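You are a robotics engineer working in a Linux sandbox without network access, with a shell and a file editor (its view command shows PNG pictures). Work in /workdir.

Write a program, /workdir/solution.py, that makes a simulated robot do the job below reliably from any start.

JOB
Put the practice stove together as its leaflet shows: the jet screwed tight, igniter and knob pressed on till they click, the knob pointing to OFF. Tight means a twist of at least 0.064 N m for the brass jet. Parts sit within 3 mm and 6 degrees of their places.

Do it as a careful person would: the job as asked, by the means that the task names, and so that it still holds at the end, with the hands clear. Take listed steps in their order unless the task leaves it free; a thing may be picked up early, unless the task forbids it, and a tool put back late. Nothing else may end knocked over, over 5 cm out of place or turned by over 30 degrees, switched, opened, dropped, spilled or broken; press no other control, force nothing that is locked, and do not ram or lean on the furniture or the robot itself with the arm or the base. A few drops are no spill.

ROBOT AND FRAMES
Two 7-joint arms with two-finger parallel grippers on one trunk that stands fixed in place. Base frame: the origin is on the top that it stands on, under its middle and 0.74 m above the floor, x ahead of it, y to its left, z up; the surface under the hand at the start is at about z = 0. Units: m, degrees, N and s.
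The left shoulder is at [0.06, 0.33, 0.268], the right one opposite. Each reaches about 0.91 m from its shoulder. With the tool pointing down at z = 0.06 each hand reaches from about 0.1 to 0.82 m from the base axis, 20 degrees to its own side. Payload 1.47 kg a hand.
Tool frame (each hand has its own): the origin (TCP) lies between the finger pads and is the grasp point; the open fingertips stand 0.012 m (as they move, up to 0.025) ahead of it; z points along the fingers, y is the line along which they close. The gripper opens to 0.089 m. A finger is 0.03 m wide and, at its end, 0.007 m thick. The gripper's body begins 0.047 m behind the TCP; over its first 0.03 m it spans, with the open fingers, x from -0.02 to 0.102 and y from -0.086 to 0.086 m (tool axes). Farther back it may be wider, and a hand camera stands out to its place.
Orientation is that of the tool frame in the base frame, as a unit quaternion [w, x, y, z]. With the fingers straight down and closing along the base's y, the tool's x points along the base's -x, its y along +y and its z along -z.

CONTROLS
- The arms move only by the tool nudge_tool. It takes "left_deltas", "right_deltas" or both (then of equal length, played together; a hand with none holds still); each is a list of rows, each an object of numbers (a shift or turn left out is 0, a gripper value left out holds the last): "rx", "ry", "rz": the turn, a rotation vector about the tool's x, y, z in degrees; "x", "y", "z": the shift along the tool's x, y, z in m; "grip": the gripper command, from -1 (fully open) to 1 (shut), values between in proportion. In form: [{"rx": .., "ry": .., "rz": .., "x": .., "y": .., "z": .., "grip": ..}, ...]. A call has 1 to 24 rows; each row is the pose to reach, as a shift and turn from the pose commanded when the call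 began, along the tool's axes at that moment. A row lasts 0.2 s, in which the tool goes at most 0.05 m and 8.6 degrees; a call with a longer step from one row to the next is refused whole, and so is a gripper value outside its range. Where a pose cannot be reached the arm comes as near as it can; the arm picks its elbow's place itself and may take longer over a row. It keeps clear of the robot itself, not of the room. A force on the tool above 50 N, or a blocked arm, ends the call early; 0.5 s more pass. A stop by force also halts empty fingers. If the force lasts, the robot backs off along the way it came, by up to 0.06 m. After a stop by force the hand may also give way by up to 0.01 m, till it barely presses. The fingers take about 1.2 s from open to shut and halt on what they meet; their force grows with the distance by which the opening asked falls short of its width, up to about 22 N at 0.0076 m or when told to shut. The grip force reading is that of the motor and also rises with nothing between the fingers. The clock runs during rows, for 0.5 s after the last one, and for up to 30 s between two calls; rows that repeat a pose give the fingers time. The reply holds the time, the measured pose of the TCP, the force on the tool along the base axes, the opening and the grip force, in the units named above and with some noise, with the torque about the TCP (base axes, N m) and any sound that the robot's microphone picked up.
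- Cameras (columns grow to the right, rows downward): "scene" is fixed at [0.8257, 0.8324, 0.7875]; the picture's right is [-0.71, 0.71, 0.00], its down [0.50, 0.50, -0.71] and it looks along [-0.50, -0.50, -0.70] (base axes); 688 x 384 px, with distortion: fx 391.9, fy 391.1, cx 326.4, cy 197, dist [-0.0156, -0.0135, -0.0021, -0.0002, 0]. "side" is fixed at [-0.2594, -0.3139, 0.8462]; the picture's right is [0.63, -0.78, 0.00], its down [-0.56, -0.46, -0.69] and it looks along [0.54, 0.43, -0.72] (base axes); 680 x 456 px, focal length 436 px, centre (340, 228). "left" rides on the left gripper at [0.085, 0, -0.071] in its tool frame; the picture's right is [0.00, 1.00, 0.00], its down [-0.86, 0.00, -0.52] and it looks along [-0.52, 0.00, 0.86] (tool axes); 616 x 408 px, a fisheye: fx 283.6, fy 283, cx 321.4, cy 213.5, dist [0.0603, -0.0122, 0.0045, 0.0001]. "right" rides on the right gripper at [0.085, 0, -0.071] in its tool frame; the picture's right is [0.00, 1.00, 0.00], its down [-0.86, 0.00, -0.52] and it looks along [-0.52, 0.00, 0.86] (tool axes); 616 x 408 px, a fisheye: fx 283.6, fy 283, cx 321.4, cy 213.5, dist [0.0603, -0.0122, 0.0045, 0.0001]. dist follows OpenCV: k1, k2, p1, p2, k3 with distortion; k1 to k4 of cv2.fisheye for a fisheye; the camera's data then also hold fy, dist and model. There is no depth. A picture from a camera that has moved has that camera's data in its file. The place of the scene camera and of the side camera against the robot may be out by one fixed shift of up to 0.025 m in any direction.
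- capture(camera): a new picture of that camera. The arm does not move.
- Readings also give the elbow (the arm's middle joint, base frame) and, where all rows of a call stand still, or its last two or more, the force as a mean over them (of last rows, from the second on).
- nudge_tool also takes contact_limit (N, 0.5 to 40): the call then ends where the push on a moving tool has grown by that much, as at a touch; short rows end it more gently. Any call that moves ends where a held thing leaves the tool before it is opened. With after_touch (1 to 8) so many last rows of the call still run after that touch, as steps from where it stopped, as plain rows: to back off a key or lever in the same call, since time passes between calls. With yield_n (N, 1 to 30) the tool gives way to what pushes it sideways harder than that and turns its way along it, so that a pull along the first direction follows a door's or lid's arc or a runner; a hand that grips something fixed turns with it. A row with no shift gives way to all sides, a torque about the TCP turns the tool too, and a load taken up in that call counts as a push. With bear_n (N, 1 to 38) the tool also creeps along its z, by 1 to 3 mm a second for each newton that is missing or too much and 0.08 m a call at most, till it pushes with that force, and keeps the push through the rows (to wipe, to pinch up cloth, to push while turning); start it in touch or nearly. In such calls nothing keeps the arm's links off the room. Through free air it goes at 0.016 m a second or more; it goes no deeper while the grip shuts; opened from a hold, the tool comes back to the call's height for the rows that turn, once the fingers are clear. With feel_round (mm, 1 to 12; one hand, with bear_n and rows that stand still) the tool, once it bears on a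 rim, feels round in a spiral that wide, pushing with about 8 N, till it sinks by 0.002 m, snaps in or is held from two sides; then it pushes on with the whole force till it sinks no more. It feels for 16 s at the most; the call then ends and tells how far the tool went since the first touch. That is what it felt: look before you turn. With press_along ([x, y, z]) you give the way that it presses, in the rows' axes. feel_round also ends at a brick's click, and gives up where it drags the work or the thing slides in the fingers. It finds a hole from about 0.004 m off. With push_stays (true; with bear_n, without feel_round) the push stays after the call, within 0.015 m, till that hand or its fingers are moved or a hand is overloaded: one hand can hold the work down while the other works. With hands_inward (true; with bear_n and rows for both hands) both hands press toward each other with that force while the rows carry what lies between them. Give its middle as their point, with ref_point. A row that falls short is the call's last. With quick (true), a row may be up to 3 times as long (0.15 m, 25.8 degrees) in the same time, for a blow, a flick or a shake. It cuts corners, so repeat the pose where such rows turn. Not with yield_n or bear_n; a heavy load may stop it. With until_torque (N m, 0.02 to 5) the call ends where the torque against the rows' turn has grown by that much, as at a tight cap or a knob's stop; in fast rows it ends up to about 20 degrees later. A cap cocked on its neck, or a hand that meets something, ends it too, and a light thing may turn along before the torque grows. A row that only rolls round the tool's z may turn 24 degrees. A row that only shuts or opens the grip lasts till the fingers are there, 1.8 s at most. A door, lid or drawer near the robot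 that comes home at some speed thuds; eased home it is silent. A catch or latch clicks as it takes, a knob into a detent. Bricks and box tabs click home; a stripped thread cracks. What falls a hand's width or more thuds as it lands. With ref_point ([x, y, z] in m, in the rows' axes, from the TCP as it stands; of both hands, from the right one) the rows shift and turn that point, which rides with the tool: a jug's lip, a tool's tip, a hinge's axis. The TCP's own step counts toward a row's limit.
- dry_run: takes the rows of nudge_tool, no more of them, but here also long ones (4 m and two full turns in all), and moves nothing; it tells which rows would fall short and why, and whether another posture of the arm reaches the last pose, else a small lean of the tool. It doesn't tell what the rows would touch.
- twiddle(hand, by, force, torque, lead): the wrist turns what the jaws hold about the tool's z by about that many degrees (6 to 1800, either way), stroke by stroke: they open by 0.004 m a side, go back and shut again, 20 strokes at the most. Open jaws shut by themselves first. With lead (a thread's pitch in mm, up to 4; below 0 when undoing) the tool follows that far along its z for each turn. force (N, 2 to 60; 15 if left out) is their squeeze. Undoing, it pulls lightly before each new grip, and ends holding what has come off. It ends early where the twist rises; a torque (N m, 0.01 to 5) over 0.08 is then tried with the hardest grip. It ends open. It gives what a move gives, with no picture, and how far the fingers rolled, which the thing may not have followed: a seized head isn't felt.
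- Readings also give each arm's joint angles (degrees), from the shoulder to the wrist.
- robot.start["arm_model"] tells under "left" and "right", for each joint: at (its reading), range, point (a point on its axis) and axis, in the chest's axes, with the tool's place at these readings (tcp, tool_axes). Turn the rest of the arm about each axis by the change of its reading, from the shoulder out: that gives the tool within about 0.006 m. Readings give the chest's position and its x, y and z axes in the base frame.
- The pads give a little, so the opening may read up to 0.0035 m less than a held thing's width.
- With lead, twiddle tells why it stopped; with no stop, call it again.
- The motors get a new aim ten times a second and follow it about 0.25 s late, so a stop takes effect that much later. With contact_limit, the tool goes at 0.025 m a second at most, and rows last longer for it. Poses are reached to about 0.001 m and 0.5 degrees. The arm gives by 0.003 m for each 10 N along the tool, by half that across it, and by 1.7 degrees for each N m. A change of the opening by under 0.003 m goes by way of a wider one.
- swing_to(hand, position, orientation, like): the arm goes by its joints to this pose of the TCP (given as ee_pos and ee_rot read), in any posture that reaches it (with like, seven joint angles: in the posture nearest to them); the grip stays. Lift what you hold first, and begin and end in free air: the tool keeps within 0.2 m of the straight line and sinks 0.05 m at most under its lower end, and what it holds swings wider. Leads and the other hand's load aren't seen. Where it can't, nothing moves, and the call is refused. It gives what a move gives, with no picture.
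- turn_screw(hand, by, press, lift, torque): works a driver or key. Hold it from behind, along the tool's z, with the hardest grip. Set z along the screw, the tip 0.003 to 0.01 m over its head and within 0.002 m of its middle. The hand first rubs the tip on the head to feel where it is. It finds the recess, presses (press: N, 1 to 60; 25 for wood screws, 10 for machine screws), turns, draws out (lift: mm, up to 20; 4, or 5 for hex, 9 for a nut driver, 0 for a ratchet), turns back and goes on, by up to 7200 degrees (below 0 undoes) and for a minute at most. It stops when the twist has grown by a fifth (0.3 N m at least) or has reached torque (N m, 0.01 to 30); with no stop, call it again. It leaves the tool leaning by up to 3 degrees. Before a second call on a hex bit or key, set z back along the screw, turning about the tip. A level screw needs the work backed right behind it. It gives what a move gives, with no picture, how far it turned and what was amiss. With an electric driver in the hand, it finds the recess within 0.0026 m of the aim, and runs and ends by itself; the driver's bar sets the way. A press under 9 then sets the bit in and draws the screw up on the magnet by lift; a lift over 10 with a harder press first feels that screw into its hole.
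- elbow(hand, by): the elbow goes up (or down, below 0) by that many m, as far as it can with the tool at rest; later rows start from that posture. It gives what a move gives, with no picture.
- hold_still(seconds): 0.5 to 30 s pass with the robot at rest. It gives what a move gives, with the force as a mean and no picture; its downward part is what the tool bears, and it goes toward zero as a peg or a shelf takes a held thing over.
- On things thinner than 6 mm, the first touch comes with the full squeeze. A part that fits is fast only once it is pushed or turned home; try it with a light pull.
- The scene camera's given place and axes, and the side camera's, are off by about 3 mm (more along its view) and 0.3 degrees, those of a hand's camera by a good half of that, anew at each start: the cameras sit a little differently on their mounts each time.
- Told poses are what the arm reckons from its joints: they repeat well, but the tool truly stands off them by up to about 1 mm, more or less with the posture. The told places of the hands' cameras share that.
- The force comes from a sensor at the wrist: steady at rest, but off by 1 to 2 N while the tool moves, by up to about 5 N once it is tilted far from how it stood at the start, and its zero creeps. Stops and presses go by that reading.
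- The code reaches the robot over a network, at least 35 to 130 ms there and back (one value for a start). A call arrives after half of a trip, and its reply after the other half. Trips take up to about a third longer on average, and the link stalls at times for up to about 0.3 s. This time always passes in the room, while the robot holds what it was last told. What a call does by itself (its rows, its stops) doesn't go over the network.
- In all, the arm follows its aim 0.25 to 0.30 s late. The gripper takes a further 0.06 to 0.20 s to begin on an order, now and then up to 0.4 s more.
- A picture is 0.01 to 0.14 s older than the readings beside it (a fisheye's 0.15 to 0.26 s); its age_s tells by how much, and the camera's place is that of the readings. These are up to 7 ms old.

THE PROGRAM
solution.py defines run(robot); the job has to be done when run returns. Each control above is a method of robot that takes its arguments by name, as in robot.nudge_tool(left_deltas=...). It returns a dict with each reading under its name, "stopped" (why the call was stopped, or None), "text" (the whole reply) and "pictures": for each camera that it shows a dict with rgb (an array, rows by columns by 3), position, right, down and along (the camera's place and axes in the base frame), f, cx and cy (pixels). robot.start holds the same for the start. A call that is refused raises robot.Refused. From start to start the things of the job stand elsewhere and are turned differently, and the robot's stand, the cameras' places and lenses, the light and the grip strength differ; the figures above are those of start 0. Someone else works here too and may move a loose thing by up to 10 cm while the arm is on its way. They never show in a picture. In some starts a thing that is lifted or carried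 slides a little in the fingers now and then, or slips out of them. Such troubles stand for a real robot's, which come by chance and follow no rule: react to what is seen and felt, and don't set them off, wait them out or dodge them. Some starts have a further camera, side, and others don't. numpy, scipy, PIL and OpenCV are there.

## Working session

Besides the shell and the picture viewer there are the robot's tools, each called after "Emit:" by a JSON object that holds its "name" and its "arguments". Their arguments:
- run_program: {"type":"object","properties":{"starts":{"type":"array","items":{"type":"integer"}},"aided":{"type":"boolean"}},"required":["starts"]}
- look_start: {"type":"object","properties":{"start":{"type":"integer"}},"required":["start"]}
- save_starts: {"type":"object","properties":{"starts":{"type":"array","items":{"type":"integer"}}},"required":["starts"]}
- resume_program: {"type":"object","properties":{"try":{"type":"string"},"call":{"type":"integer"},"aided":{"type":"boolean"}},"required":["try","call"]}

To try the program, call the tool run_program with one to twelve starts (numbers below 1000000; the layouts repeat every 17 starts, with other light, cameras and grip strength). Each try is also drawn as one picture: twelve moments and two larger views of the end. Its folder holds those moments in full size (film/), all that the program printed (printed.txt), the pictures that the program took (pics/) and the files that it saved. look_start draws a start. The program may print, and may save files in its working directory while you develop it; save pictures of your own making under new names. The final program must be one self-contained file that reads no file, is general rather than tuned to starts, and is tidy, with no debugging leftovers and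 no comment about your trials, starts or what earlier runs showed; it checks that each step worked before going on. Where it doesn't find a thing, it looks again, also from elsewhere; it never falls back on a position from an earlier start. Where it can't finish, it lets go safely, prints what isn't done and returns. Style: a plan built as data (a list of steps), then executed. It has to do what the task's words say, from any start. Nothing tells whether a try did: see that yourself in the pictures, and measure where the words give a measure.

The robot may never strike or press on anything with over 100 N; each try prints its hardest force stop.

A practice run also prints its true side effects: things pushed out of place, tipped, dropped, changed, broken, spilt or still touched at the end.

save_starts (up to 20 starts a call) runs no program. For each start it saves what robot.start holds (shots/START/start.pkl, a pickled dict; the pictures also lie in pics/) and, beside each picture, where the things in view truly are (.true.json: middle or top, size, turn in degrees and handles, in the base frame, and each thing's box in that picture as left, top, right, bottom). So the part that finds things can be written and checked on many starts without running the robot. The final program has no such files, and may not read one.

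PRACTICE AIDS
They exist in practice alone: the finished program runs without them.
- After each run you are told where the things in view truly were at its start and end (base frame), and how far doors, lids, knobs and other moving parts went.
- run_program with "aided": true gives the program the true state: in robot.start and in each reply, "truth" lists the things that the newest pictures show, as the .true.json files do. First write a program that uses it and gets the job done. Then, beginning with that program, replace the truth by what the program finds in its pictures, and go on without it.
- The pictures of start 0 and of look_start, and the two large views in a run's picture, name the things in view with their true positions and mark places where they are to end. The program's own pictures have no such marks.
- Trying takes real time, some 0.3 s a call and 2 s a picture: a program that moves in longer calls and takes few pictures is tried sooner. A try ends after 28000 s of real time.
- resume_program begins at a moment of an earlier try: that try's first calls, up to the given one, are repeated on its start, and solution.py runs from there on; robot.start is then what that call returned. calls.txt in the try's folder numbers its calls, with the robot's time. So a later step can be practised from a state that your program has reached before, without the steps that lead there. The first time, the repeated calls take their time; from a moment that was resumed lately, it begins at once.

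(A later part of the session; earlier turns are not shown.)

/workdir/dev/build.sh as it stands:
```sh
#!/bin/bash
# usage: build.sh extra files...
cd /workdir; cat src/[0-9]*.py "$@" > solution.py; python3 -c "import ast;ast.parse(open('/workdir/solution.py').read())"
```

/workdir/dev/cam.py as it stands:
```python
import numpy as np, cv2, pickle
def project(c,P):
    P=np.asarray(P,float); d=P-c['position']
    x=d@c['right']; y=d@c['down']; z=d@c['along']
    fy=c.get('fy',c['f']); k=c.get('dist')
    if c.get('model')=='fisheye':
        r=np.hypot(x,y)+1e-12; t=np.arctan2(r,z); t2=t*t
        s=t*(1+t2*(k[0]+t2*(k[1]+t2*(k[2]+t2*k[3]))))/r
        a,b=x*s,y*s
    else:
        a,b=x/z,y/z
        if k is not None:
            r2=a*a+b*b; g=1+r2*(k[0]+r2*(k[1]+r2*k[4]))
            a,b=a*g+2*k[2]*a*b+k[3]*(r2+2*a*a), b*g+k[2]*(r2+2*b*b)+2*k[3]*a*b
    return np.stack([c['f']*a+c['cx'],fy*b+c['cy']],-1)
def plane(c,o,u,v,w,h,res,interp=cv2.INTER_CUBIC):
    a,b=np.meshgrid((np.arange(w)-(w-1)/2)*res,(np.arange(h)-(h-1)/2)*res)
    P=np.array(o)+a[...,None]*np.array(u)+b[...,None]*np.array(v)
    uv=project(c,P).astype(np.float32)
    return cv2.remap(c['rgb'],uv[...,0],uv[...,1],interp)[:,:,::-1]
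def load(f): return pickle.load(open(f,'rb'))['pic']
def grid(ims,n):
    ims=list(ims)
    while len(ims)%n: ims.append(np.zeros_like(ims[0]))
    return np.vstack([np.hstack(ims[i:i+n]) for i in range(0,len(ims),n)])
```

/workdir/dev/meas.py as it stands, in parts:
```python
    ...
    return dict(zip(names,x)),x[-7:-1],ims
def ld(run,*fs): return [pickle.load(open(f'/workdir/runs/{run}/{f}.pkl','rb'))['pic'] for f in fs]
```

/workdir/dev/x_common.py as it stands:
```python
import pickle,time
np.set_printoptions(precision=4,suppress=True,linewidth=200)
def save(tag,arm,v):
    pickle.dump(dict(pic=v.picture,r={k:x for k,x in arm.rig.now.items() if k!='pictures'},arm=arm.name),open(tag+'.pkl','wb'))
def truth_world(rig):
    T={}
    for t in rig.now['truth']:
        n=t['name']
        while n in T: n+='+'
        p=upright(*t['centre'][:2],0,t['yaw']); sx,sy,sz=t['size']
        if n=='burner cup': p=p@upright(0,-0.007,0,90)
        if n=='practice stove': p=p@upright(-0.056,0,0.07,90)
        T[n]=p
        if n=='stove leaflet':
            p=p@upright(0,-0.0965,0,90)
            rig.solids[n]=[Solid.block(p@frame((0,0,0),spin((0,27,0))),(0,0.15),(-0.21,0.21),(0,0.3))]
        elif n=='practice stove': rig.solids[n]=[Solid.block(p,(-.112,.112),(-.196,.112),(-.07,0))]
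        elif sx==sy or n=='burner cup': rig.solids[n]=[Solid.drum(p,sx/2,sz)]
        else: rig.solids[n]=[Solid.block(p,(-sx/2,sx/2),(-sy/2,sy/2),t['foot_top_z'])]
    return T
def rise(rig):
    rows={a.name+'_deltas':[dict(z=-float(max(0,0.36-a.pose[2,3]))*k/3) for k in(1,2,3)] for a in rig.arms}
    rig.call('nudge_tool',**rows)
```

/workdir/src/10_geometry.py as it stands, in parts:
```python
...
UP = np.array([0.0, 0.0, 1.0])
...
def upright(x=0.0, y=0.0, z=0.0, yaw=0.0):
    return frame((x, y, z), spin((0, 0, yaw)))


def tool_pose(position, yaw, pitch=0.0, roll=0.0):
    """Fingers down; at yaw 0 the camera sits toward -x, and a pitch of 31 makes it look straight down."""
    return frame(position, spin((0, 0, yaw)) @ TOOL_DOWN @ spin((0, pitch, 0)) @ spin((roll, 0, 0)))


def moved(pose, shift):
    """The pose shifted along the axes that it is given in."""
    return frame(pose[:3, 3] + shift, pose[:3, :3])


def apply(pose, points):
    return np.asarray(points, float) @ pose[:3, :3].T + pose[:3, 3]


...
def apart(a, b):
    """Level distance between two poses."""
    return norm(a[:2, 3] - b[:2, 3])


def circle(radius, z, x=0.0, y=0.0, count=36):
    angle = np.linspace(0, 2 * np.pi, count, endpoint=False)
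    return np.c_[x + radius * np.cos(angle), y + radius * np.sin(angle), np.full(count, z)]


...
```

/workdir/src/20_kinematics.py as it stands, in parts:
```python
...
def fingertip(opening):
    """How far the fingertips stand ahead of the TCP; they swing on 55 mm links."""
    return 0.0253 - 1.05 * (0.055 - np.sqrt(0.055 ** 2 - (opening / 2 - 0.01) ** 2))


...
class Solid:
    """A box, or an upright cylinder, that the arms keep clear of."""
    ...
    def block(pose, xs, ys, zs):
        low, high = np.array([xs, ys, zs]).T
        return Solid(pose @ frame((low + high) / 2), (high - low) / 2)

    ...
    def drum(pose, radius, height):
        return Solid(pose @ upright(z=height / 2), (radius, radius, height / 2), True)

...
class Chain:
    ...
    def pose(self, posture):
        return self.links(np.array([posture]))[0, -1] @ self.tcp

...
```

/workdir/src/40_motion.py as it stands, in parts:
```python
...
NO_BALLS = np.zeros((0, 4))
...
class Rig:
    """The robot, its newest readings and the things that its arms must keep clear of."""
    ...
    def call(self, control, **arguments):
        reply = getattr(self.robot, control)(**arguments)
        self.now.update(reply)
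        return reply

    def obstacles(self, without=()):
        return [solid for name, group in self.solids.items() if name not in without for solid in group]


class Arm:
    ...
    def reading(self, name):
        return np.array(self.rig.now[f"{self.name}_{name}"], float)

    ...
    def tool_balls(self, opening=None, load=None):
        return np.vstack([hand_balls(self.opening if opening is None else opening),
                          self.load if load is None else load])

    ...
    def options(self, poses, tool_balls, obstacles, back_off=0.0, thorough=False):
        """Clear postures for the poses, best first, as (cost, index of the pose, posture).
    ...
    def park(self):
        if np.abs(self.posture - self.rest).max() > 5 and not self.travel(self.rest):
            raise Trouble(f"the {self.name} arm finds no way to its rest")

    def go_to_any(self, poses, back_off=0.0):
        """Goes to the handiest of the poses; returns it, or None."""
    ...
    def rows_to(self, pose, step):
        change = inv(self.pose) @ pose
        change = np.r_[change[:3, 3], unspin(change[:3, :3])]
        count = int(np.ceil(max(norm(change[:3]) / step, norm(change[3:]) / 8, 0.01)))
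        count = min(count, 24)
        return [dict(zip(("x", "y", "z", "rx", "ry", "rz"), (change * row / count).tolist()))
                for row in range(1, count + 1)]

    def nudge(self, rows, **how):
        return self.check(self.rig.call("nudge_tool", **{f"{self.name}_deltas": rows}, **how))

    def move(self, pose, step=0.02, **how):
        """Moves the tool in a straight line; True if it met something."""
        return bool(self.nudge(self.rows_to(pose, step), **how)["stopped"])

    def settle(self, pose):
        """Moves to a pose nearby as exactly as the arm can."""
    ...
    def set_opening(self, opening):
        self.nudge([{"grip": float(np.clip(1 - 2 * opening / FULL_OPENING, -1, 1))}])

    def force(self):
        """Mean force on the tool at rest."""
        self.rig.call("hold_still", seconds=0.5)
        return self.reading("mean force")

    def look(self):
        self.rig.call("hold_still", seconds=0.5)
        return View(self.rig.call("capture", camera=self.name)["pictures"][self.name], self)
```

View /workdir/v/sv.png

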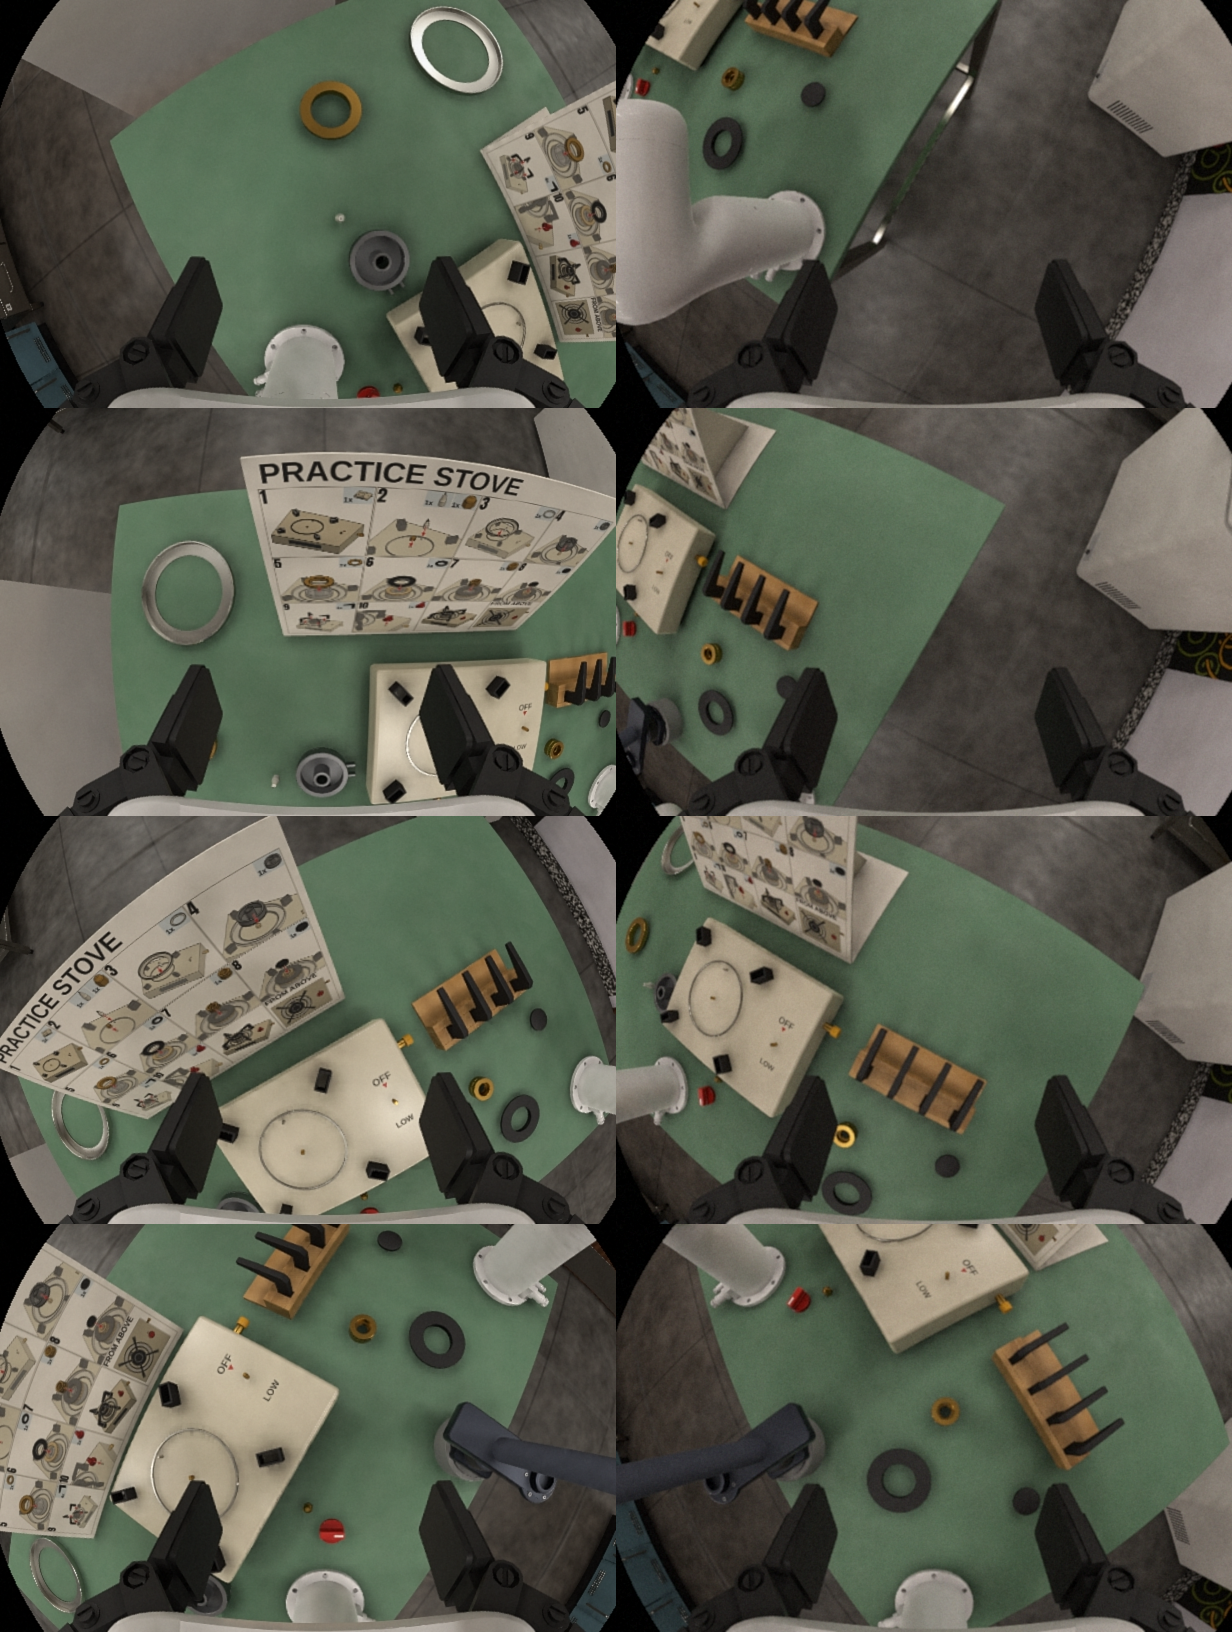

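```bash
cd /workdir; cat dev/x_parts.py; cat > dev/x_asm.py <<'E'
PARTS={ # truth name, radial, width, tip height, radius, height, start height on stove, place yaws
 'igniter':('spark igniter',0,.013,.008,.007,.034,(0.053,0,.02)),
 'jet':('brass jet',0,.014,.003,.008,.016,(0,0,.014)),
 'drip':('drip ring',.087,.004,.005,.089,.014,(0,0,.04)),
 'cup':('burner cup',0,.0265,.018,.05,.036,(0,0,.045)),
 'flame':('brass flame ring',.0365,.019,.009,.046,.018,(0,0,.05)),
 'cover':('flame ring cover',.0365,.025,.004,.048,.011,(0,0,.055)),
 'crown':('brass crown',0,.04,.014,.02,.022,(0,0,.055)),
 'cap':('crown cap',0,.043,.005,.022,.013,(0,0,.07)),
 'knob':('stove knob',0,.012,.013,.019,.027,(0,-.15,.02)),
}
for k in range(4): PARTS['prong%d'%k]=('pan prong',0,.01,.056,.01,.076,(.112*np.cos(np.radians(45+90*k)),.112*np.sin(np.radians(45+90*k)),.035))
LOG=open('log.txt','w')
def log(*a): print(*a,file=LOG,flush=True)
def tpose(t):
    n=t['name']; p=upright(*t['centre'][:2],t['foot_top_z'][0],t['yaw'])
    if n=='burner cup': p=p@upright(0,-0.007,0,90)
    if n=='stove knob': p=p@upright(yaw=90)
    if n=='pan prong': p=p@upright(0.030,0,0,180)
    return p
def truth(rig,name,near):
    c=[t for t in rig.now['truth'] if t['name']==name]
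    if not c: return None
    return min(c,key=lambda t:norm(np.array(t['centre'])-near))
def grips(key):
    n,r,w,h,R,H,g=PARTS[key]; z=h+fingertip(w)
    if r: return [upright(yaw=a)@tool_pose((r,0,z),s) for a in range(0,360,30) for s in(90,-90)]
    if key=='jet': return [tool_pose((0,0,z),a+90) for a in range(0,360,60)]
    if key=='knob': return [tool_pose((0,0,z),a) for a in (0,180)]
    if key=='cup': return [tool_pose((0,0,z),a) for a in range(0,360,30)]
    if key.startswith('prong'): return [tool_pose((0.008,0,z),a) for a in (0,180)]
    return [tool_pose((0,0,z),a) for a in range(0,360,30)]
def goals(key,grip):
    n,r,w,h,R,H,g=PARTS[key]
    if key in('cup','knob'): return [upright(*g)]
    if key.startswith('prong'): return [upright(*g,225+90*int(key[-1]))]
    if r:
        a=np.degrees(np.arctan2(grip[1,3],grip[0,3]))
        return [upright(*g,b-a) for b in(90,180,270)]
    return [upright(*g,b) for b in range(0,360,30)]
def tell(arm,S,grip,what,r):
    p=inv(S)@arm.pose@inv(grip)
    log('   ',what,'part at',(p[:3,3]*1000).round(1),'F',arm.reading('force'),'T',arm.reading('torque'),'open',arm.opening,'|',r['stopped'],'|',[l for l in r['text'].split('\n') if not l.startswith(('left_','right_','chest','clock','truth'))][:4])
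def do(rig,T,key):
    n,r,w,h,R,H,g=PARTS[key]; S=T['practice stove']
    tn=n+'+'*int(key[-1]) if key.startswith('prong') else n
    P=T0[tn]; best=[]
    obs=rig.obstacles([tn,'prong holder'] if 'prong' in key else [tn])
    for arm in rig.arms:
        G=grips(key); seen=set()
        for c,i,q in arm.options([P@x for x in G],arm.tool_balls(w+.014,NO_BALLS),obs,0.08):
            if i in seen or len(seen)>3: continue
            seen.add(i); go=goals(key,G[i])
            o=arm.options([S@x@G[i] for x in go],arm.tool_balls(w+.014,NO_BALLS),obs,0.06)
            if o: best.append((c+o[0][0],arm,G[i],go[o[0][1]]))
    if not best: log(key,'no plan'); return False
    c,arm,grip,goal=min(best,key=lambda b:b[0])
    log(key,arm.name,'cost %.2f'%c,'clock',rig.now['clock'])
    arm.set_opening(w+.014)
    if arm.go_to_any([moved(P@grip,0.08*UP)]) is None: log('no way'); return False
    save(key+'_pre',arm,arm.look()); t=truth(rig,n,P[:3,3]+(0,0,H/2))
    if t and apart(tpose(t),P)>0.003: log('moved!'); T0[tn]=tpose(t); return do(rig,T,key)
    arm.move(moved(P@grip,0.02*UP)); arm.settle(P@grip); save(key+'_down',arm,arm.look())
    arm.nudge([{'grip':1}]); log('   opening',arm.opening); rig.solids.pop(tn)
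    arm.move(moved(P@grip,0.08*UP),step=0.01)
    save(key+'_held',arm,arm.look())
    arm.load=np.c_[apply(inv(grip),circle(max(R-.01,0),H/2,count=12)),np.full(12,0.015)]
    if arm.go_to_any([moved(S@goal@grip,0.04*UP)]) is None: log('no way 2'); return False
    save(key+'_over',arm,arm.look())
    arm.settle(S@goal@grip); save(key+'_near',arm,arm.look())
    t=truth(rig,n,arm.pose[:3,3])
    if t: log('   truth near',(inv(S)@tpose(t))[:3,3]*1000,t['yaw'],t['tilt'],'aim',goal[:3,3]*1000)
    log('   F0',arm.force())
    rep=arm.nudge(arm.rows_to(moved(arm.pose,-(g[2]+0.004)*UP),0.0025),contact_limit=3); tell(arm,S,grip,'touch',rep)
    save(key+'_touch',arm,arm.look())
    for f in ((6,12,20,30) if key in('igniter','knob') else (4,) if key=='jet' else (6,)):
        rep=arm.nudge([{}]*5,bear_n=f); tell(arm,S,grip,'bear%d'%f,rep)
        if 'click' in rep['text']: break
    if key=='jet':
        for k in range(6):
            rep=rig.call('twiddle',hand=arm.name,by=720,lead=1.0,torque=0.078); tell(arm,S,grip,'twiddle',rep)
            arm.look(); t=truth(rig,n,arm.pose[:3,3]); log('   ',t)
            if rep['stopped'] or 'rose' in rep['text'] or 'twist' in rep['text']: break
    arm.set_opening(w+(.006 if r else .012)); arm.load=NO_BALLS
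    arm.move(moved(arm.pose,0.06*UP),step=0.01)
    arm.set_opening(0.089)
    save(key+'_done',arm,arm.look())
    t=truth(rig,n,apply(S,g))
    if t: log('   truth done',(inv(S)@tpose(t))[:3,3]*1000,t['yaw'],t['tilt'],t['foot_top_z'])
    if 'prong' in key: rig.solids[key]=[Solid.block(S@goal,(-.012,.073),(-.005,.005),(-.035,.045))]
    else: rig.solids[key]=[Solid.drum(S@upright(*g[:2]),min(R,.05),{'igniter':.034,'jet':.016,'drip':.01,'cup':.036,'knob':.027}.get(key,0.04))]
    return True
T0={}
def run(robot):
    rig=Rig(robot); T=truth_world(rig)
    for t in rig.now['truth']:
        n=t['name']
        while n in T0: n+='+'
        T0[n]=tpose(t)
    rise(rig)
    for key in ['igniter','jet','drip','cup','flame','cover','crown','cap','prong0','prong1','prong2','prong3','knob']:
        try:
            if not do(rig,T,key): break
        except Trouble as e: log('trouble',e); break
    for a in rig.arms: a.park()
E
dev/build.sh dev/x_common.py dev/x_asm.py
python3 - <<'E'
import pickle,numpy as np
for s in range(17):
    import json
    T=[]
    for c in('scene','side','left','right'):
        import glob
        for f in glob.glob(f'/workdir/shots/{s}/pics/*{c}.true.json'):
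            d=json.load(open(f)); d=d if isinstance(d,list) else d.get('things',d)
            for t in d:
                if not any(t['name']==u['name'] for u in T): T.append(t)
    print(s,len(T),' '.join(f"{t['name'].split()[-1]}({t['centre'][0]:.2f},{t['centre'][1]:.2f})" for t in T if t['name']!='pan prong'))
E
```

```text
def run(robot):
    rig=Rig(robot); L,R=rig.arms; T=truth_world(rig); rise(rig)
    G={'brass jet':(0,0.014,0.003),'spark igniter':(0,0.013,0.008),'drip ring':(0.0878,0.003,0.005),'burner cup':(0,0.027,0.018),'brass flame ring':(0.038,0.016,0.008),
       'flame ring cover':(0.0365,0.023,0.004),'brass crown':(0,0.04,0.012),'crown cap':(0,0.043,0.004),'stove knob':(0,0.012,0.012),'pan prong':(0,0.01,0.062)}
    for n,(off,w,zt) in G.items():
        tag=n.replace(' ','_'); P=T[n]; arm=L if P[1,3]>-0.05 else R
        try:
            arm.set_opening(0.089)
            for k,(d,pitch,yaws) in enumerate([(0.17,31,range(0,360,30)),(0.2,-35,range(0,360,15))]):
                if arm.go_to_any([camera_aimed(P[:3,3]+[0,0,0.015 if 'prong' not in n else 0.05],d,y,pitch) for y in yaws]) is not None: save(f'{tag}_v{k}',arm,arm.look())
            sol=rig.solids.pop(n); arm.set_opening(w+0.014)
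            yaws=range(0,360,30) if n not in('stove knob','pan prong') else (0,180)
            gs=[P@upright(-0.0 if 'prong' not in n else 0.027,0,0,y)@tool_pose((0,off,zt+fingertip(w)),0) for y in yaws]
            g=arm.go_to_any(gs,0.08)
            if g is None: print(n,'no grasp'); continue
            arm.settle(moved(g,0.06*UP)); save(f'{tag}_pre',arm,arm.look())
            arm.move(moved(g,0.02*UP)); print(n,'hit',arm.move(g,step=0.004,contact_limit=5),(inv(g)@arm.pose)[:3,3]); arm.settle(g); f0=arm.force(); save(f'{tag}_down',arm,arm.look())
            arm.set_opening(0); f1=arm.force(); print('  grip',arm.opening,arm.reading('gripper_force'),f0,f1)
            arm.move(moved(g,0.02*UP),step=0.005); arm.move(moved(g,0.14*UP)); print('  lifted',arm.opening,arm.force()-f0,arm.reading('torque'))
            save(f'{tag}_held',arm,arm.look())
            o=arm.other; back=arm.posture
            show=arm.go_to_any([tool_pose((0.33,0.12*arm.side,0.3),y*arm.side) for y in (-90,)])
            for k,y in enumerate((0,90)):
                if k: arm.move(show@upright(yaw=-90*arm.side)); 
                tgt=arm.pose[:3,3]-[0,0,0.025]
                opts=o.options([camera_aimed(tgt,d,90*arm.side+dy,-64) for d in(0.19,) for dy in(0,20,-20,40,-40)],o.tool_balls(),rig.obstacles(),0,True) if k==0 else []
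                for c,i,q in opts:
                    if o.clearance(q[None],o.tool_balls(),rig.obstacles())[0]>0.005 and o.travel(q): break
                save(f'{tag}_side{k}',o,o.look())
            o.park(); arm.travel(back); arm.move(moved(g,0.02*UP)); arm.move(g,step=0.004,contact_limit=4); arm.set_opening(w+0.014); arm.move(moved(g,0.14*UP)); rig.solids[n]=sol
        except Trouble as e:
            print(n,'trouble',e,rig.now['clock']); arm.set_opening(0.06); arm.move(moved(arm.pose,0.1*UP)); arm.other.park()
0 13 ring(0.55,0.65) cup(0.24,0.41) ring(0.29,0.65) cover(0.12,-0.13) crown(0.23,-0.07) cap(0.27,-0.25) jet(0.17,0.20) igniter(0.22,0.50) knob(0.12,0.21) stove(0.32,0.17) holder(0.38,-0.13) leaflet(0.58,0.27)
1 13 ring(0.43,0.49) cup(0.21,0.36) ring(0.12,0.52) cover(0.17,-0.24) crown(0.02,-0.20) cap(0.14,-0.41) jet(-0.00,0.24) igniter(0.35,0.27) knob(0.29,-0.20) leaflet(0.50,0.09) holder(0.41,-0.27) stove(0.22,0.07)
2 13 ring(0.56,0.47) cup(0.28,0.32) ring(0.33,0.47) cover(0.32,-0.22) crown(0.33,-0.37) cap(0.38,-0.47) jet(0.13,0.24) igniter(0.14,0.40) knob(0.09,-0.23) stove(0.32,0.07) leaflet(0.58,0.10) holder(0.47,-0.23)
3 13 ring(0.48,0.49) cup(0.29,0.36) ring(0.16,0.53) cover(0.32,-0.24) crown(0.48,-0.08) cap(0.43,-0.43) jet(0.48,0.12) igniter(0.44,0.34) knob(0.19,-0.31) stove(0.32,0.07) leaflet(0.63,0.10) holder(0.47,-0.24)
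4 13 ring(0.49,0.51) cup(0.31,0.39) ring(0.17,0.55) cover(0.30,-0.17) crown(0.23,-0.37) cap(0.15,0.16) jet(0.14,0.41) igniter(0.16,0.27) knob(0.06,-0.13) holder(0.54,-0.24) stove(0.32,0.07) leaflet(0.63,0.10)
5 13 ring(0.40,0.58) cup(0.32,0.33) ring(0.14,0.52) cover(0.20,-0.20) crown(0.48,-0.01) cap(0.38,-0.45) jet(0.10,0.14) igniter(0.22,0.32) knob(0.12,0.01) stove(0.32,0.07) holder(0.47,-0.24) leaflet(0.64,0.13)
6 13 ring(0.45,0.49) cup(0.27,0.33) ring(0.18,0.49) cover(0.35,-0.22) crown(0.10,-0.15) cap(0.19,-0.22) jet(0.47,0.14) igniter(0.34,0.33) knob(0.18,-0.14) stove(0.32,0.07) leaflet(0.63,0.10) holder(0.49,-0.23)
7 13 ring(0.56,0.41) cup(0.36,0.24) ring(0.21,0.45) cover(0.01,-0.19) crown(0.38,-0.42) cap(0.23,-0.26) jet(0.46,0.12) igniter(0.20,0.28) knob(0.26,-0.35) stove(0.32,-0.03) holder(0.49,-0.34) leaflet(0.63,0.00)
8 13 ring(0.46,0.40) cup(0.26,0.28) ring(0.23,0.48) cover(0.31,-0.23) crown(0.32,-0.44) cap(0.20,-0.33) jet(0.12,-0.01) igniter(0.12,0.10) knob(0.10,-0.20) holder(0.49,-0.30) stove(0.27,0.02) leaflet(0.55,0.05)
9 13 ring(0.46,0.52) cup(0.28,0.36) ring(0.17,0.48) cover(0.08,-0.13) crown(0.38,-0.17) cap(0.30,-0.28) jet(0.13,0.20) igniter(0.31,0.27) knob(0.17,-0.18) holder(0.51,-0.25) stove(0.32,0.07) leaflet(0.61,0.11)
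10 13 ring(0.54,0.41) cup(0.26,0.23) ring(0.23,0.45) cover(0.35,-0.41) crown(0.56,-0.51) cap(0.15,-0.04) jet(0.35,0.33) igniter(0.43,0.18) knob(0.41,-0.26) leaflet(0.60,-0.02) stove(0.32,-0.03) holder(0.51,-0.36)
11 13 ring(0.58,0.61) cup(0.06,0.50) ring(0.34,0.48) cover(0.25,-0.07) crown(0.46,-0.30) cap(0.14,-0.14) jet(0.13,0.15) igniter(0.41,0.37) knob(0.11,0.04) stove(0.32,0.17) leaflet(0.59,0.23) holder(0.51,-0.14)
12 13 ring(0.57,0.38) cup(0.31,0.27) ring(0.33,0.41) cover(0.36,-0.28) crown(0.13,-0.14) cap(0.19,-0.25) jet(0.20,0.20) igniter(0.50,0.13) knob(0.27,-0.41) leaflet(0.64,0.03) stove(0.32,-0.03) holder(0.56,-0.34)
13 13 ring(0.53,0.46) cup(0.33,0.34) ring(0.28,0.50) cover(0.35,-0.19) crown(0.12,-0.08) cap(0.23,-0.35) jet(0.23,0.41) igniter(0.15,0.39) knob(0.07,-0.16) stove(0.32,0.07) leaflet(0.62,0.10) holder(0.49,-0.25)
14 13 ring(0.58,0.38) cup(0.29,0.28) ring(0.17,0.47) cover(0.34,-0.28) crown(0.50,-0.12) cap(0.19,-0.29) jet(0.46,0.14) igniter(0.48,-0.06) knob(0.14,0.03) holder(0.52,-0.33) stove(0.32,-0.03) leaflet(0.64,0.02)
15 13 ring(0.45,0.53) cup(0.29,0.31) ring(0.17,0.49) cover(0.30,-0.17) crown(0.09,-0.20) cap(0.33,-0.30) jet(0.48,0.26) igniter(0.16,-0.01) knob(0.18,-0.15) holder(0.50,-0.25) stove(0.32,0.07) leaflet(0.63,0.10)
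16 13 ring(0.46,0.41) cup(0.24,0.25) ring(0.21,0.44) cover(0.31,-0.41) crown(0.23,-0.27) cap(0.08,-0.14) jet(0.17,-0.10) igniter(0.10,0.01) knob(0.30,-0.29) holder(0.50,-0.33) leaflet(0.62,0.00) stove(0.32,-0.03)
```

Emit:
{"name": "run_program", "arguments": {"starts": [9,13,16], "aided": true}}

```text
start 9: the program ran to its end; ended at 55 s after 43 calls; force stops 0; side effects: none; picture: runs/011_start9/film.png
truly, at the start (base frame, m): drip ring middle [0.464, 0.519, 0.007], turned -164.0 degrees; burner cup middle [0.276, 0.36, 0.018], turned -14.0 degrees; brass flame ring middle [0.165, 0.484, 0.009], turned 2.0 degrees; flame ring cover middle [0.076, -0.134, 0.006], turned 0.0 degrees; brass crown middle [0.379, -0.17, 0.011], turned -141.0 degrees; crown cap middle [0.302, -0.283, 0.007], turned 114.0 degrees; pan prong middle [0.523, -0.172, 0.044], turned 176.0 degrees; pan prong middle [0.52, -0.222, 0.044], turned 176.0 degrees; pan prong middle [0.517, -0.272, 0.044], turned 176.0 degrees; pan prong middle [0.513, -0.322, 0.044], turned 176.0 degrees; brass jet middle [0.133, 0.198, 0.008], turned -57.0 degrees; spark igniter middle [0.308, 0.273, 0.017], turned 143.0 degrees; stove knob middle [0.175, -0.18, 0.014], turned 9.0 degrees; prong holder middle [0.512, -0.246, 0.018], turned -94.0 degrees; practice stove middle [0.32, 0.074, 0.047], turned -90.0 degrees; stove leaflet middle [0.614, 0.107, 0.133], turned -86.0 degrees
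truly, at the end (base frame, m): drip ring middle [0.464, 0.519, 0.007], turned -164.0 degrees; burner cup middle [0.276, 0.36, 0.018], turned -14.0 degrees; brass flame ring middle [0.165, 0.484, 0.009], turned 2.0 degrees; flame ring cover middle [0.076, -0.134, 0.006], turned 0.0 degrees; brass crown middle [0.379, -0.17, 0.011], turned -141.0 degrees; crown cap middle [0.302, -0.283, 0.007], turned 114.0 degrees; pan prong middle [0.523, -0.172, 0.044], turned 176.0 degrees; pan prong middle [0.52, -0.222, 0.044], turned 176.0 degrees; pan prong middle [0.517, -0.272, 0.044], turned 176.0 degrees; pan prong middle [0.513, -0.322, 0.044], turned 176.0 degrees; brass jet middle [0.133, 0.198, 0.008], turned -57.0 degrees; spark igniter middle [0.373, 0.13, 0.087], turned 38.0 degrees; stove knob middle [0.175, -0.18, 0.014], turned 9.0 degrees; prong holder middle [0.512, -0.246, 0.018], turned -94.0 degrees

start 13: the program ran to its end; ended at 9 s after 6 calls; force stops 0; side effects: none; picture: runs/011_start13/film.png
truly, at the start (base frame, m): drip ring middle [0.533, 0.459, 0.007], turned -14.0 degrees; burner cup middle [0.327, 0.336, 0.018], turned 13.0 degrees; brass flame ring middle [0.284, 0.503, 0.009], turned 92.0 degrees; flame ring cover middle [0.35, -0.19, 0.006], turned -85.0 degrees; brass crown middle [0.116, -0.076, 0.011], turned -72.0 degrees; crown cap middle [0.225, -0.346, 0.007], turned -176.0 degrees; pan prong middle [0.498, -0.171, 0.044], turned -178.0 degrees; pan prong middle [0.5, -0.221, 0.044], turned -178.0 degrees; pan prong middle [0.502, -0.271, 0.044], turned -178.0 degrees; pan prong middle [0.505, -0.321, 0.044], turned -178.0 degrees; brass jet middle [0.233, 0.41, 0.008], turned 130.0 degrees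; spark igniter middle [0.148, 0.392, 0.017], turned -140.0 degrees; stove knob middle [0.068, -0.159, 0.014], turned 71.0 degrees; practice stove middle [0.32, 0.074, 0.047], turned -90.0 degrees; stove leaflet middle [0.622, 0.095, 0.133], turned -92.0 degrees; prong holder middle [0.495, -0.246, 0.018], turned -88.0 degrees
truly, at the end (base frame, m): drip ring middle [0.533, 0.459, 0.007], turned -14.0 degrees; burner cup middle [0.327, 0.336, 0.018], turned 13.0 degrees; brass flame ring middle [0.284, 0.503, 0.009], turned 92.0 degrees; flame ring cover middle [0.35, -0.19, 0.006], turned -85.0 degrees; brass crown middle [0.116, -0.076, 0.011], turned -72.0 degrees; crown cap middle [0.225, -0.346, 0.007], turned -176.0 degrees; pan prong middle [0.498, -0.171, 0.044], turned -178.0 degrees; pan prong middle [0.5, -0.221, 0.044], turned -178.0 degrees; pan prong middle [0.502, -0.271, 0.044], turned -178.0 degrees; pan prong middle [0.505, -0.321, 0.044], turned -178.0 degrees; brass jet middle [0.233, 0.41, 0.008], turned 130.0 degrees; spark igniter middle [0.148, 0.392, 0.017], turned -140.0 degrees; stove knob middle [0.068, -0.159, 0.014], turned 71.0 degrees; prong holder middle [0.495, -0.246, 0.018], turned -88.0 degrees

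start 16: the program ran to its end; ended at 269 s after 158 calls; force stops 0; side effects: none; picture: runs/011_start16/film.png
truly, at the start (base frame, m): drip ring middle [0.463, 0.41, 0.007], turned 79.0 degrees; burner cup middle [0.241, 0.251, 0.018], turned 18.0 degrees; brass flame ring middle [0.207, 0.438, 0.009], turned 59.0 degrees; flame ring cover middle [0.309, -0.41, 0.006], turned 88.0 degrees; brass crown middle [0.225, -0.272, 0.011], turned -163.0 degrees; crown cap middle [0.079, -0.14, 0.007], turned -147.0 degrees; pan prong middle [0.515, -0.258, 0.044], turned 171.0 degrees; pan prong middle [0.507, -0.308, 0.044], turned 171.0 degrees; pan prong middle [0.5, -0.357, 0.044], turned 171.0 degrees; pan prong middle [0.492, -0.406, 0.044], turned 171.0 degrees; brass jet middle [0.166, -0.103, 0.008], turned 15.0 degrees; spark igniter middle [0.105, 0.014, 0.017], turned -71.0 degrees; stove knob middle [0.302, -0.287, 0.014], turned -171.0 degrees; prong holder middle [0.497, -0.331, 0.018], turned -99.0 degrees; stove leaflet middle [0.625, 0.002, 0.133], turned -88.0 degrees; practice stove middle [0.32, -0.026, 0.047], turned -90.0 degrees
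truly, at the end (base frame, m): drip ring middle [0.324, 0.029, 0.08], turned -33.0 degrees; burner cup middle [0.327, 0.031, 0.088], turned -90.0 degrees; brass flame ring middle [0.207, 0.438, 0.009], turned 59.0 degrees; flame ring cover middle [0.309, -0.41, 0.006], turned 88.0 degrees; brass crown middle [0.225, -0.272, 0.011], turned -163.0 degrees; crown cap middle [0.079, -0.14, 0.007], turned -147.0 degrees; pan prong middle [0.515, -0.258, 0.044], turned 171.0 degrees; pan prong middle [0.507, -0.308, 0.044], turned 171.0 degrees; pan prong middle [0.5, -0.357, 0.044], turned 171.0 degrees; pan prong middle [0.492, -0.406, 0.044], turned 171.0 degrees; brass jet middle [0.32, 0.03, 0.078], turned 7.0 degrees; spark igniter middle [0.373, 0.03, 0.087], turned -53.0 degrees; stove knob middle [0.302, -0.287, 0.014], turned -171.0 degrees; prong holder middle [0.497, -0.331, 0.018], turned -99.0 degrees
```

```bash
cd /workdir; for s in 16 9 13; do echo == $s; cut -c1-420 runs/011_start$s/log.txt; done
```

```text
== 16
igniter right cost 1.49 clock 1.2
   opening 0.0129
   truth near [53.  2. 20.] -60.0 0 aim [53.  0. 20.]
   F0 [-0.09 -0.06 -0.07]
    touch part at [52.9  0.  10. ] F [-0.1 -1.   0.2] T [-0.02  0.02  0.  ] open 0.0129 | stopped in row 6 (right hand): the force on the tool changed by as much as was asked; the commanded pose now lies on the row's line, as far along as the tool got | ["right joints allow a turn about the tool's z of: [190.0, -170.0]", "stopped in row 6 (right hand): the force on the tool changed by as much as was asked; the comman
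    bear6 part at [53.1 -0.   2.5] F [-1.4 -2.3  1.1] T [-0.08  0.03  0.  ] open 0.0129 | None | ["right joints allow a turn about the tool's z of: [190.0, -170.0]"]
    bear12 part at [53.  -0.5 -0.1] F [-4.6 -8.2 11.9] T [-0.14  0.09  0.  ] open 0.0129 | None | ["right joints allow a turn about the tool's z of: [190.0, -170.0]", 'heard: snap']
    bear20 part at [53.3  0.1 -1. ] F [-7.  -8.9 18.4] T [-0.17  0.12 -0.02] open 0.0129 | None | ["right joints allow a turn about the tool's z of: [190.0, -170.0]"]
    bear30 part at [54.2  1.4 -4.2] F [-10.9 -13.3  31.6] T [-0.31  0.08 -0.09] open 0.0129 | None | ["right joints allow a turn about the tool's z of: [220.0, -170.0]"]
   truth done [53. -0.  0.] -53.0 0 [0.07, 0.104]
jet left cost 0.66 clock 48.7
   opening 0.0141
   truth near [-1.  1. 14.] 0.0 1 aim [ 0.  0. 14.]
   F0 [-0.14 -0.03 -0.2 ]
    touch part at [ 0.1 -0.4  3.6] F [ 2.  -2.4 -0.6] T [ 0.   -0.01  0.  ] open 0.0141 | stopped in row 7 (left hand): the force on the tool changed by as much as was asked; the commanded pose now lies on the row's line, as far along as the tool got | ["left joints allow a turn about the tool's z of: [190.0, -150.0]", "stopped in row 7 (left hand): the force on the tool changed by as much as was asked; the commanded
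    bear4 part at [ 0.1 -0.5  3.6] F [ 1.8 -1.8  2.1] T [-0.03 -0.02 -0.02] open 0.0141 | None | ["left joints allow a turn about the tool's z of: [190.0, -150.0]"]
    twiddle part at [-0.4 -0.2  1.7] F [-0.1  0.   0.1] T [ 0.   -0.01 -0.01] open 0.0226 | None | ['fingers rolled: 720.0', 'strokes: 6']
    {'name': 'brass jet', 'centre': [0.32, 0.03, 0.079], 'size': [0.014, 0.016, 0.016], 'yaw': 0.0, 'tilt': 0, 'foot_top_z': [0.071, 0.087]}
    twiddle part at [ 0.1 -0.3  0.2] F [-0.3  0.1  0.2] T [-0.02 -0.04 -0.02] open 0.0226 | the twist at the wrist rose to the torque asked for | ['fingers rolled: 299.0', 'strokes: 4', 'stopped: the twist at the wrist rose to the torque asked for']
    {'name': 'brass jet', 'centre': [0.32, 0.03, 0.078], 'size': [0.014, 0.016, 0.016], 'yaw': 7.0, 'tilt': 0, 'foot_top_z': [0.07, 0.086]}
   truth done [ 0. -0.  0.] 7.0 0 [0.07, 0.086]
drip left cost 0.00 clock 172.2
   opening 0.0019
   truth near [ 3. -0. 39.] -33.0 1 aim [ 0.  0. 40.]
   F0 [-0.12 -0.09 -0.18]
    touch part at [-0.2 -0.5  3.6] F [0.2 0.2 0.9] T [-0.01  0.02 -0.02] open 0.0019 | stopped in row 18 (left hand): the force on the tool changed by as much as was asked; the commanded pose now lies on the row's line, as far along as the tool got | ["left joints allow a turn about the tool's z of: [270.0, -120.0]", "stopped in row 18 (left hand): the force on the tool changed by as much as was asked; the commanded 
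    bear6 part at [ 0.5 -0.6  2.9] F [-0.3  0.4  5.4] T [ 0.14  0.07 -0.03] open 0.0019 | None | ["left joints allow a turn about the tool's z of: [270.0, -120.0]"]
   truth done [ 4. -1. -1.] -33.0 2 [0.069, 0.092]
cup right cost 0.00 clock 216.3
   opening 0.0281
   truth near [-1. -0. 43.] -90.0 0 aim [ 0.  0. 45.]
   F0 [ 0.21 -0.16 -1.69]
    touch part at [0.2 0.  1.3] F [ 0.3 -0.2 -1.5] T [0.03 0.05 0.01] open 0.0281 | stopped in row 20 (right hand): the force on the tool changed by as much as was asked; the commanded pose now lies on the row's line, as far along as the tool got | ["right joints allow a turn about the tool's z of: [120.0, -230.0]", "stopped in row 20 (right hand): the force on the tool changed by as much as was asked; the commanded 
    bear6 part at [1.2 1.5 0.8] F [-0.7 -1.3  4.7] T [ 0.03 -0.05 -0.01] open 0.0281 | None | ["right joints allow a turn about the tool's z of: [120.0, -230.0]"]
   truth done [0. 1. 0.] -90.0 0 [0.07, 0.106]
flame no plan
== 9
igniter right cost 0.58 clock 1.2
   opening 0.0128
   truth near [54.  0. 20.] 30.0 0 aim [53.  0. 20.]
   F0 [-0.02  0.24  0.04]
    touch part at [52.8 -0.  -0.3] F [ 0.4  1.  -1.9] T [ 0.   -0.03 -0.02] open 0.0128 | stopped in row 10 (right hand): the force on the tool changed by as much as was asked; the commanded pose now lies on the row's line, as far along as the tool got | ["right joints allow a turn about the tool's z of: [120.0, -290.0]", 'head pan, tilt: [14.6, 65.0]', 'heard: snap', "stopped in row 10 (right hand): the force on the
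    bear6 part at [52.9  0.1 -0.3] F [-3.1 -4.2  6.4] T [-0.15  0.08 -0.01] open 0.0128 | None | ["right joints allow a turn about the tool's z of: [120.0, -290.0]", 'head pan, tilt: [14.6, 65.0]']
    bear12 part at [52.9  0.2 -0.3] F [-5.5 -7.9 13.6] T [-0.2   0.16 -0.01] open 0.0128 | None | ["right joints allow a turn about the tool's z of: [120.0, -290.0]", 'head pan, tilt: [14.6, 65.0]']
    bear20 part at [53.   0.1 -0.8] F [ -7.7 -10.8  19.7] T [-0.29  0.17 -0.03] open 0.0128 | None | ["right joints allow a turn about the tool's z of: [120.0, -290.0]", 'head pan, tilt: [14.6, 65.0]']
    bear30 part at [53.1  0.  -4.4] F [-11.5 -16.2  29.9] T [-0.44  0.15 -0.02] open 0.0128 | None | ["right joints allow a turn about the tool's z of: [120.0, -290.0]", 'head pan, tilt: [14.6, 65.0]']
   truth done [53.  0.  0.] 38.0 0 [0.07, 0.104]
jet no plan
== 13
igniter no plan
```

View /workdir/runs/011_start16/film.png

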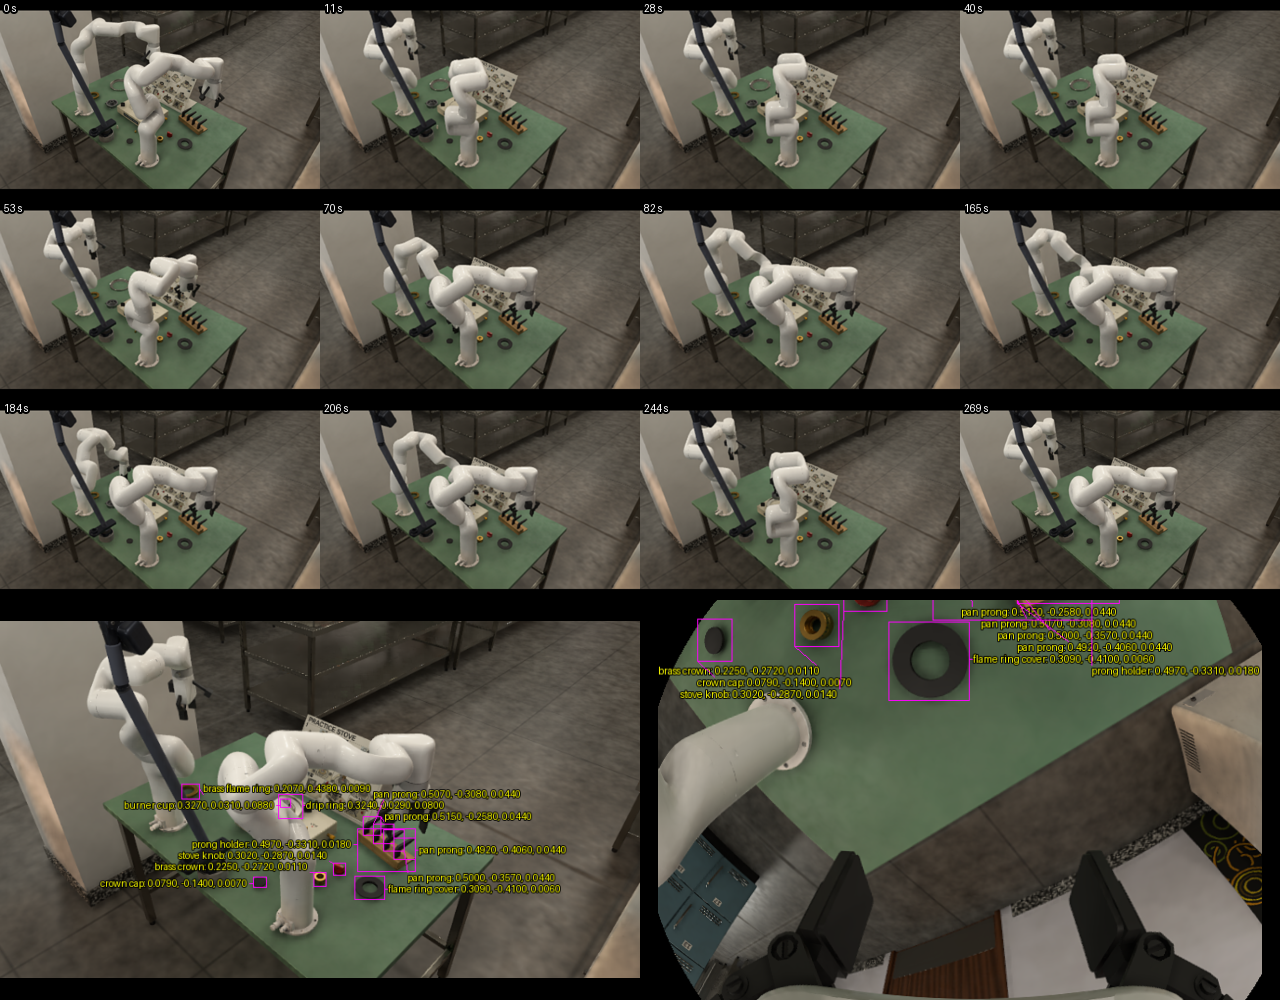

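```bash
cd /workdir/dev; cat > s2.py <<'E'
import sys,pickle,cv2,numpy as np
from cam import *
run=sys.argv[1]; n=int(sys.argv[2])
ims=[]
for f in sys.argv[3:]:
    im=load(f'/workdir/runs/{run}/{f}.pkl')['rgb'][:,:,::-1].copy(); cv2.putText(im,f,(200,20),0,0.6,(0,255,255),1); ims.append(im)
cv2.imwrite('/workdir/v/sv.png',grid(ims,n))
E
python3 s2.py 011_start16 3 igniter_{near,touch,done} jet_{near,touch,done} drip_{near,touch,done} cup_{near,touch,done}
```

```text
(no output)
```

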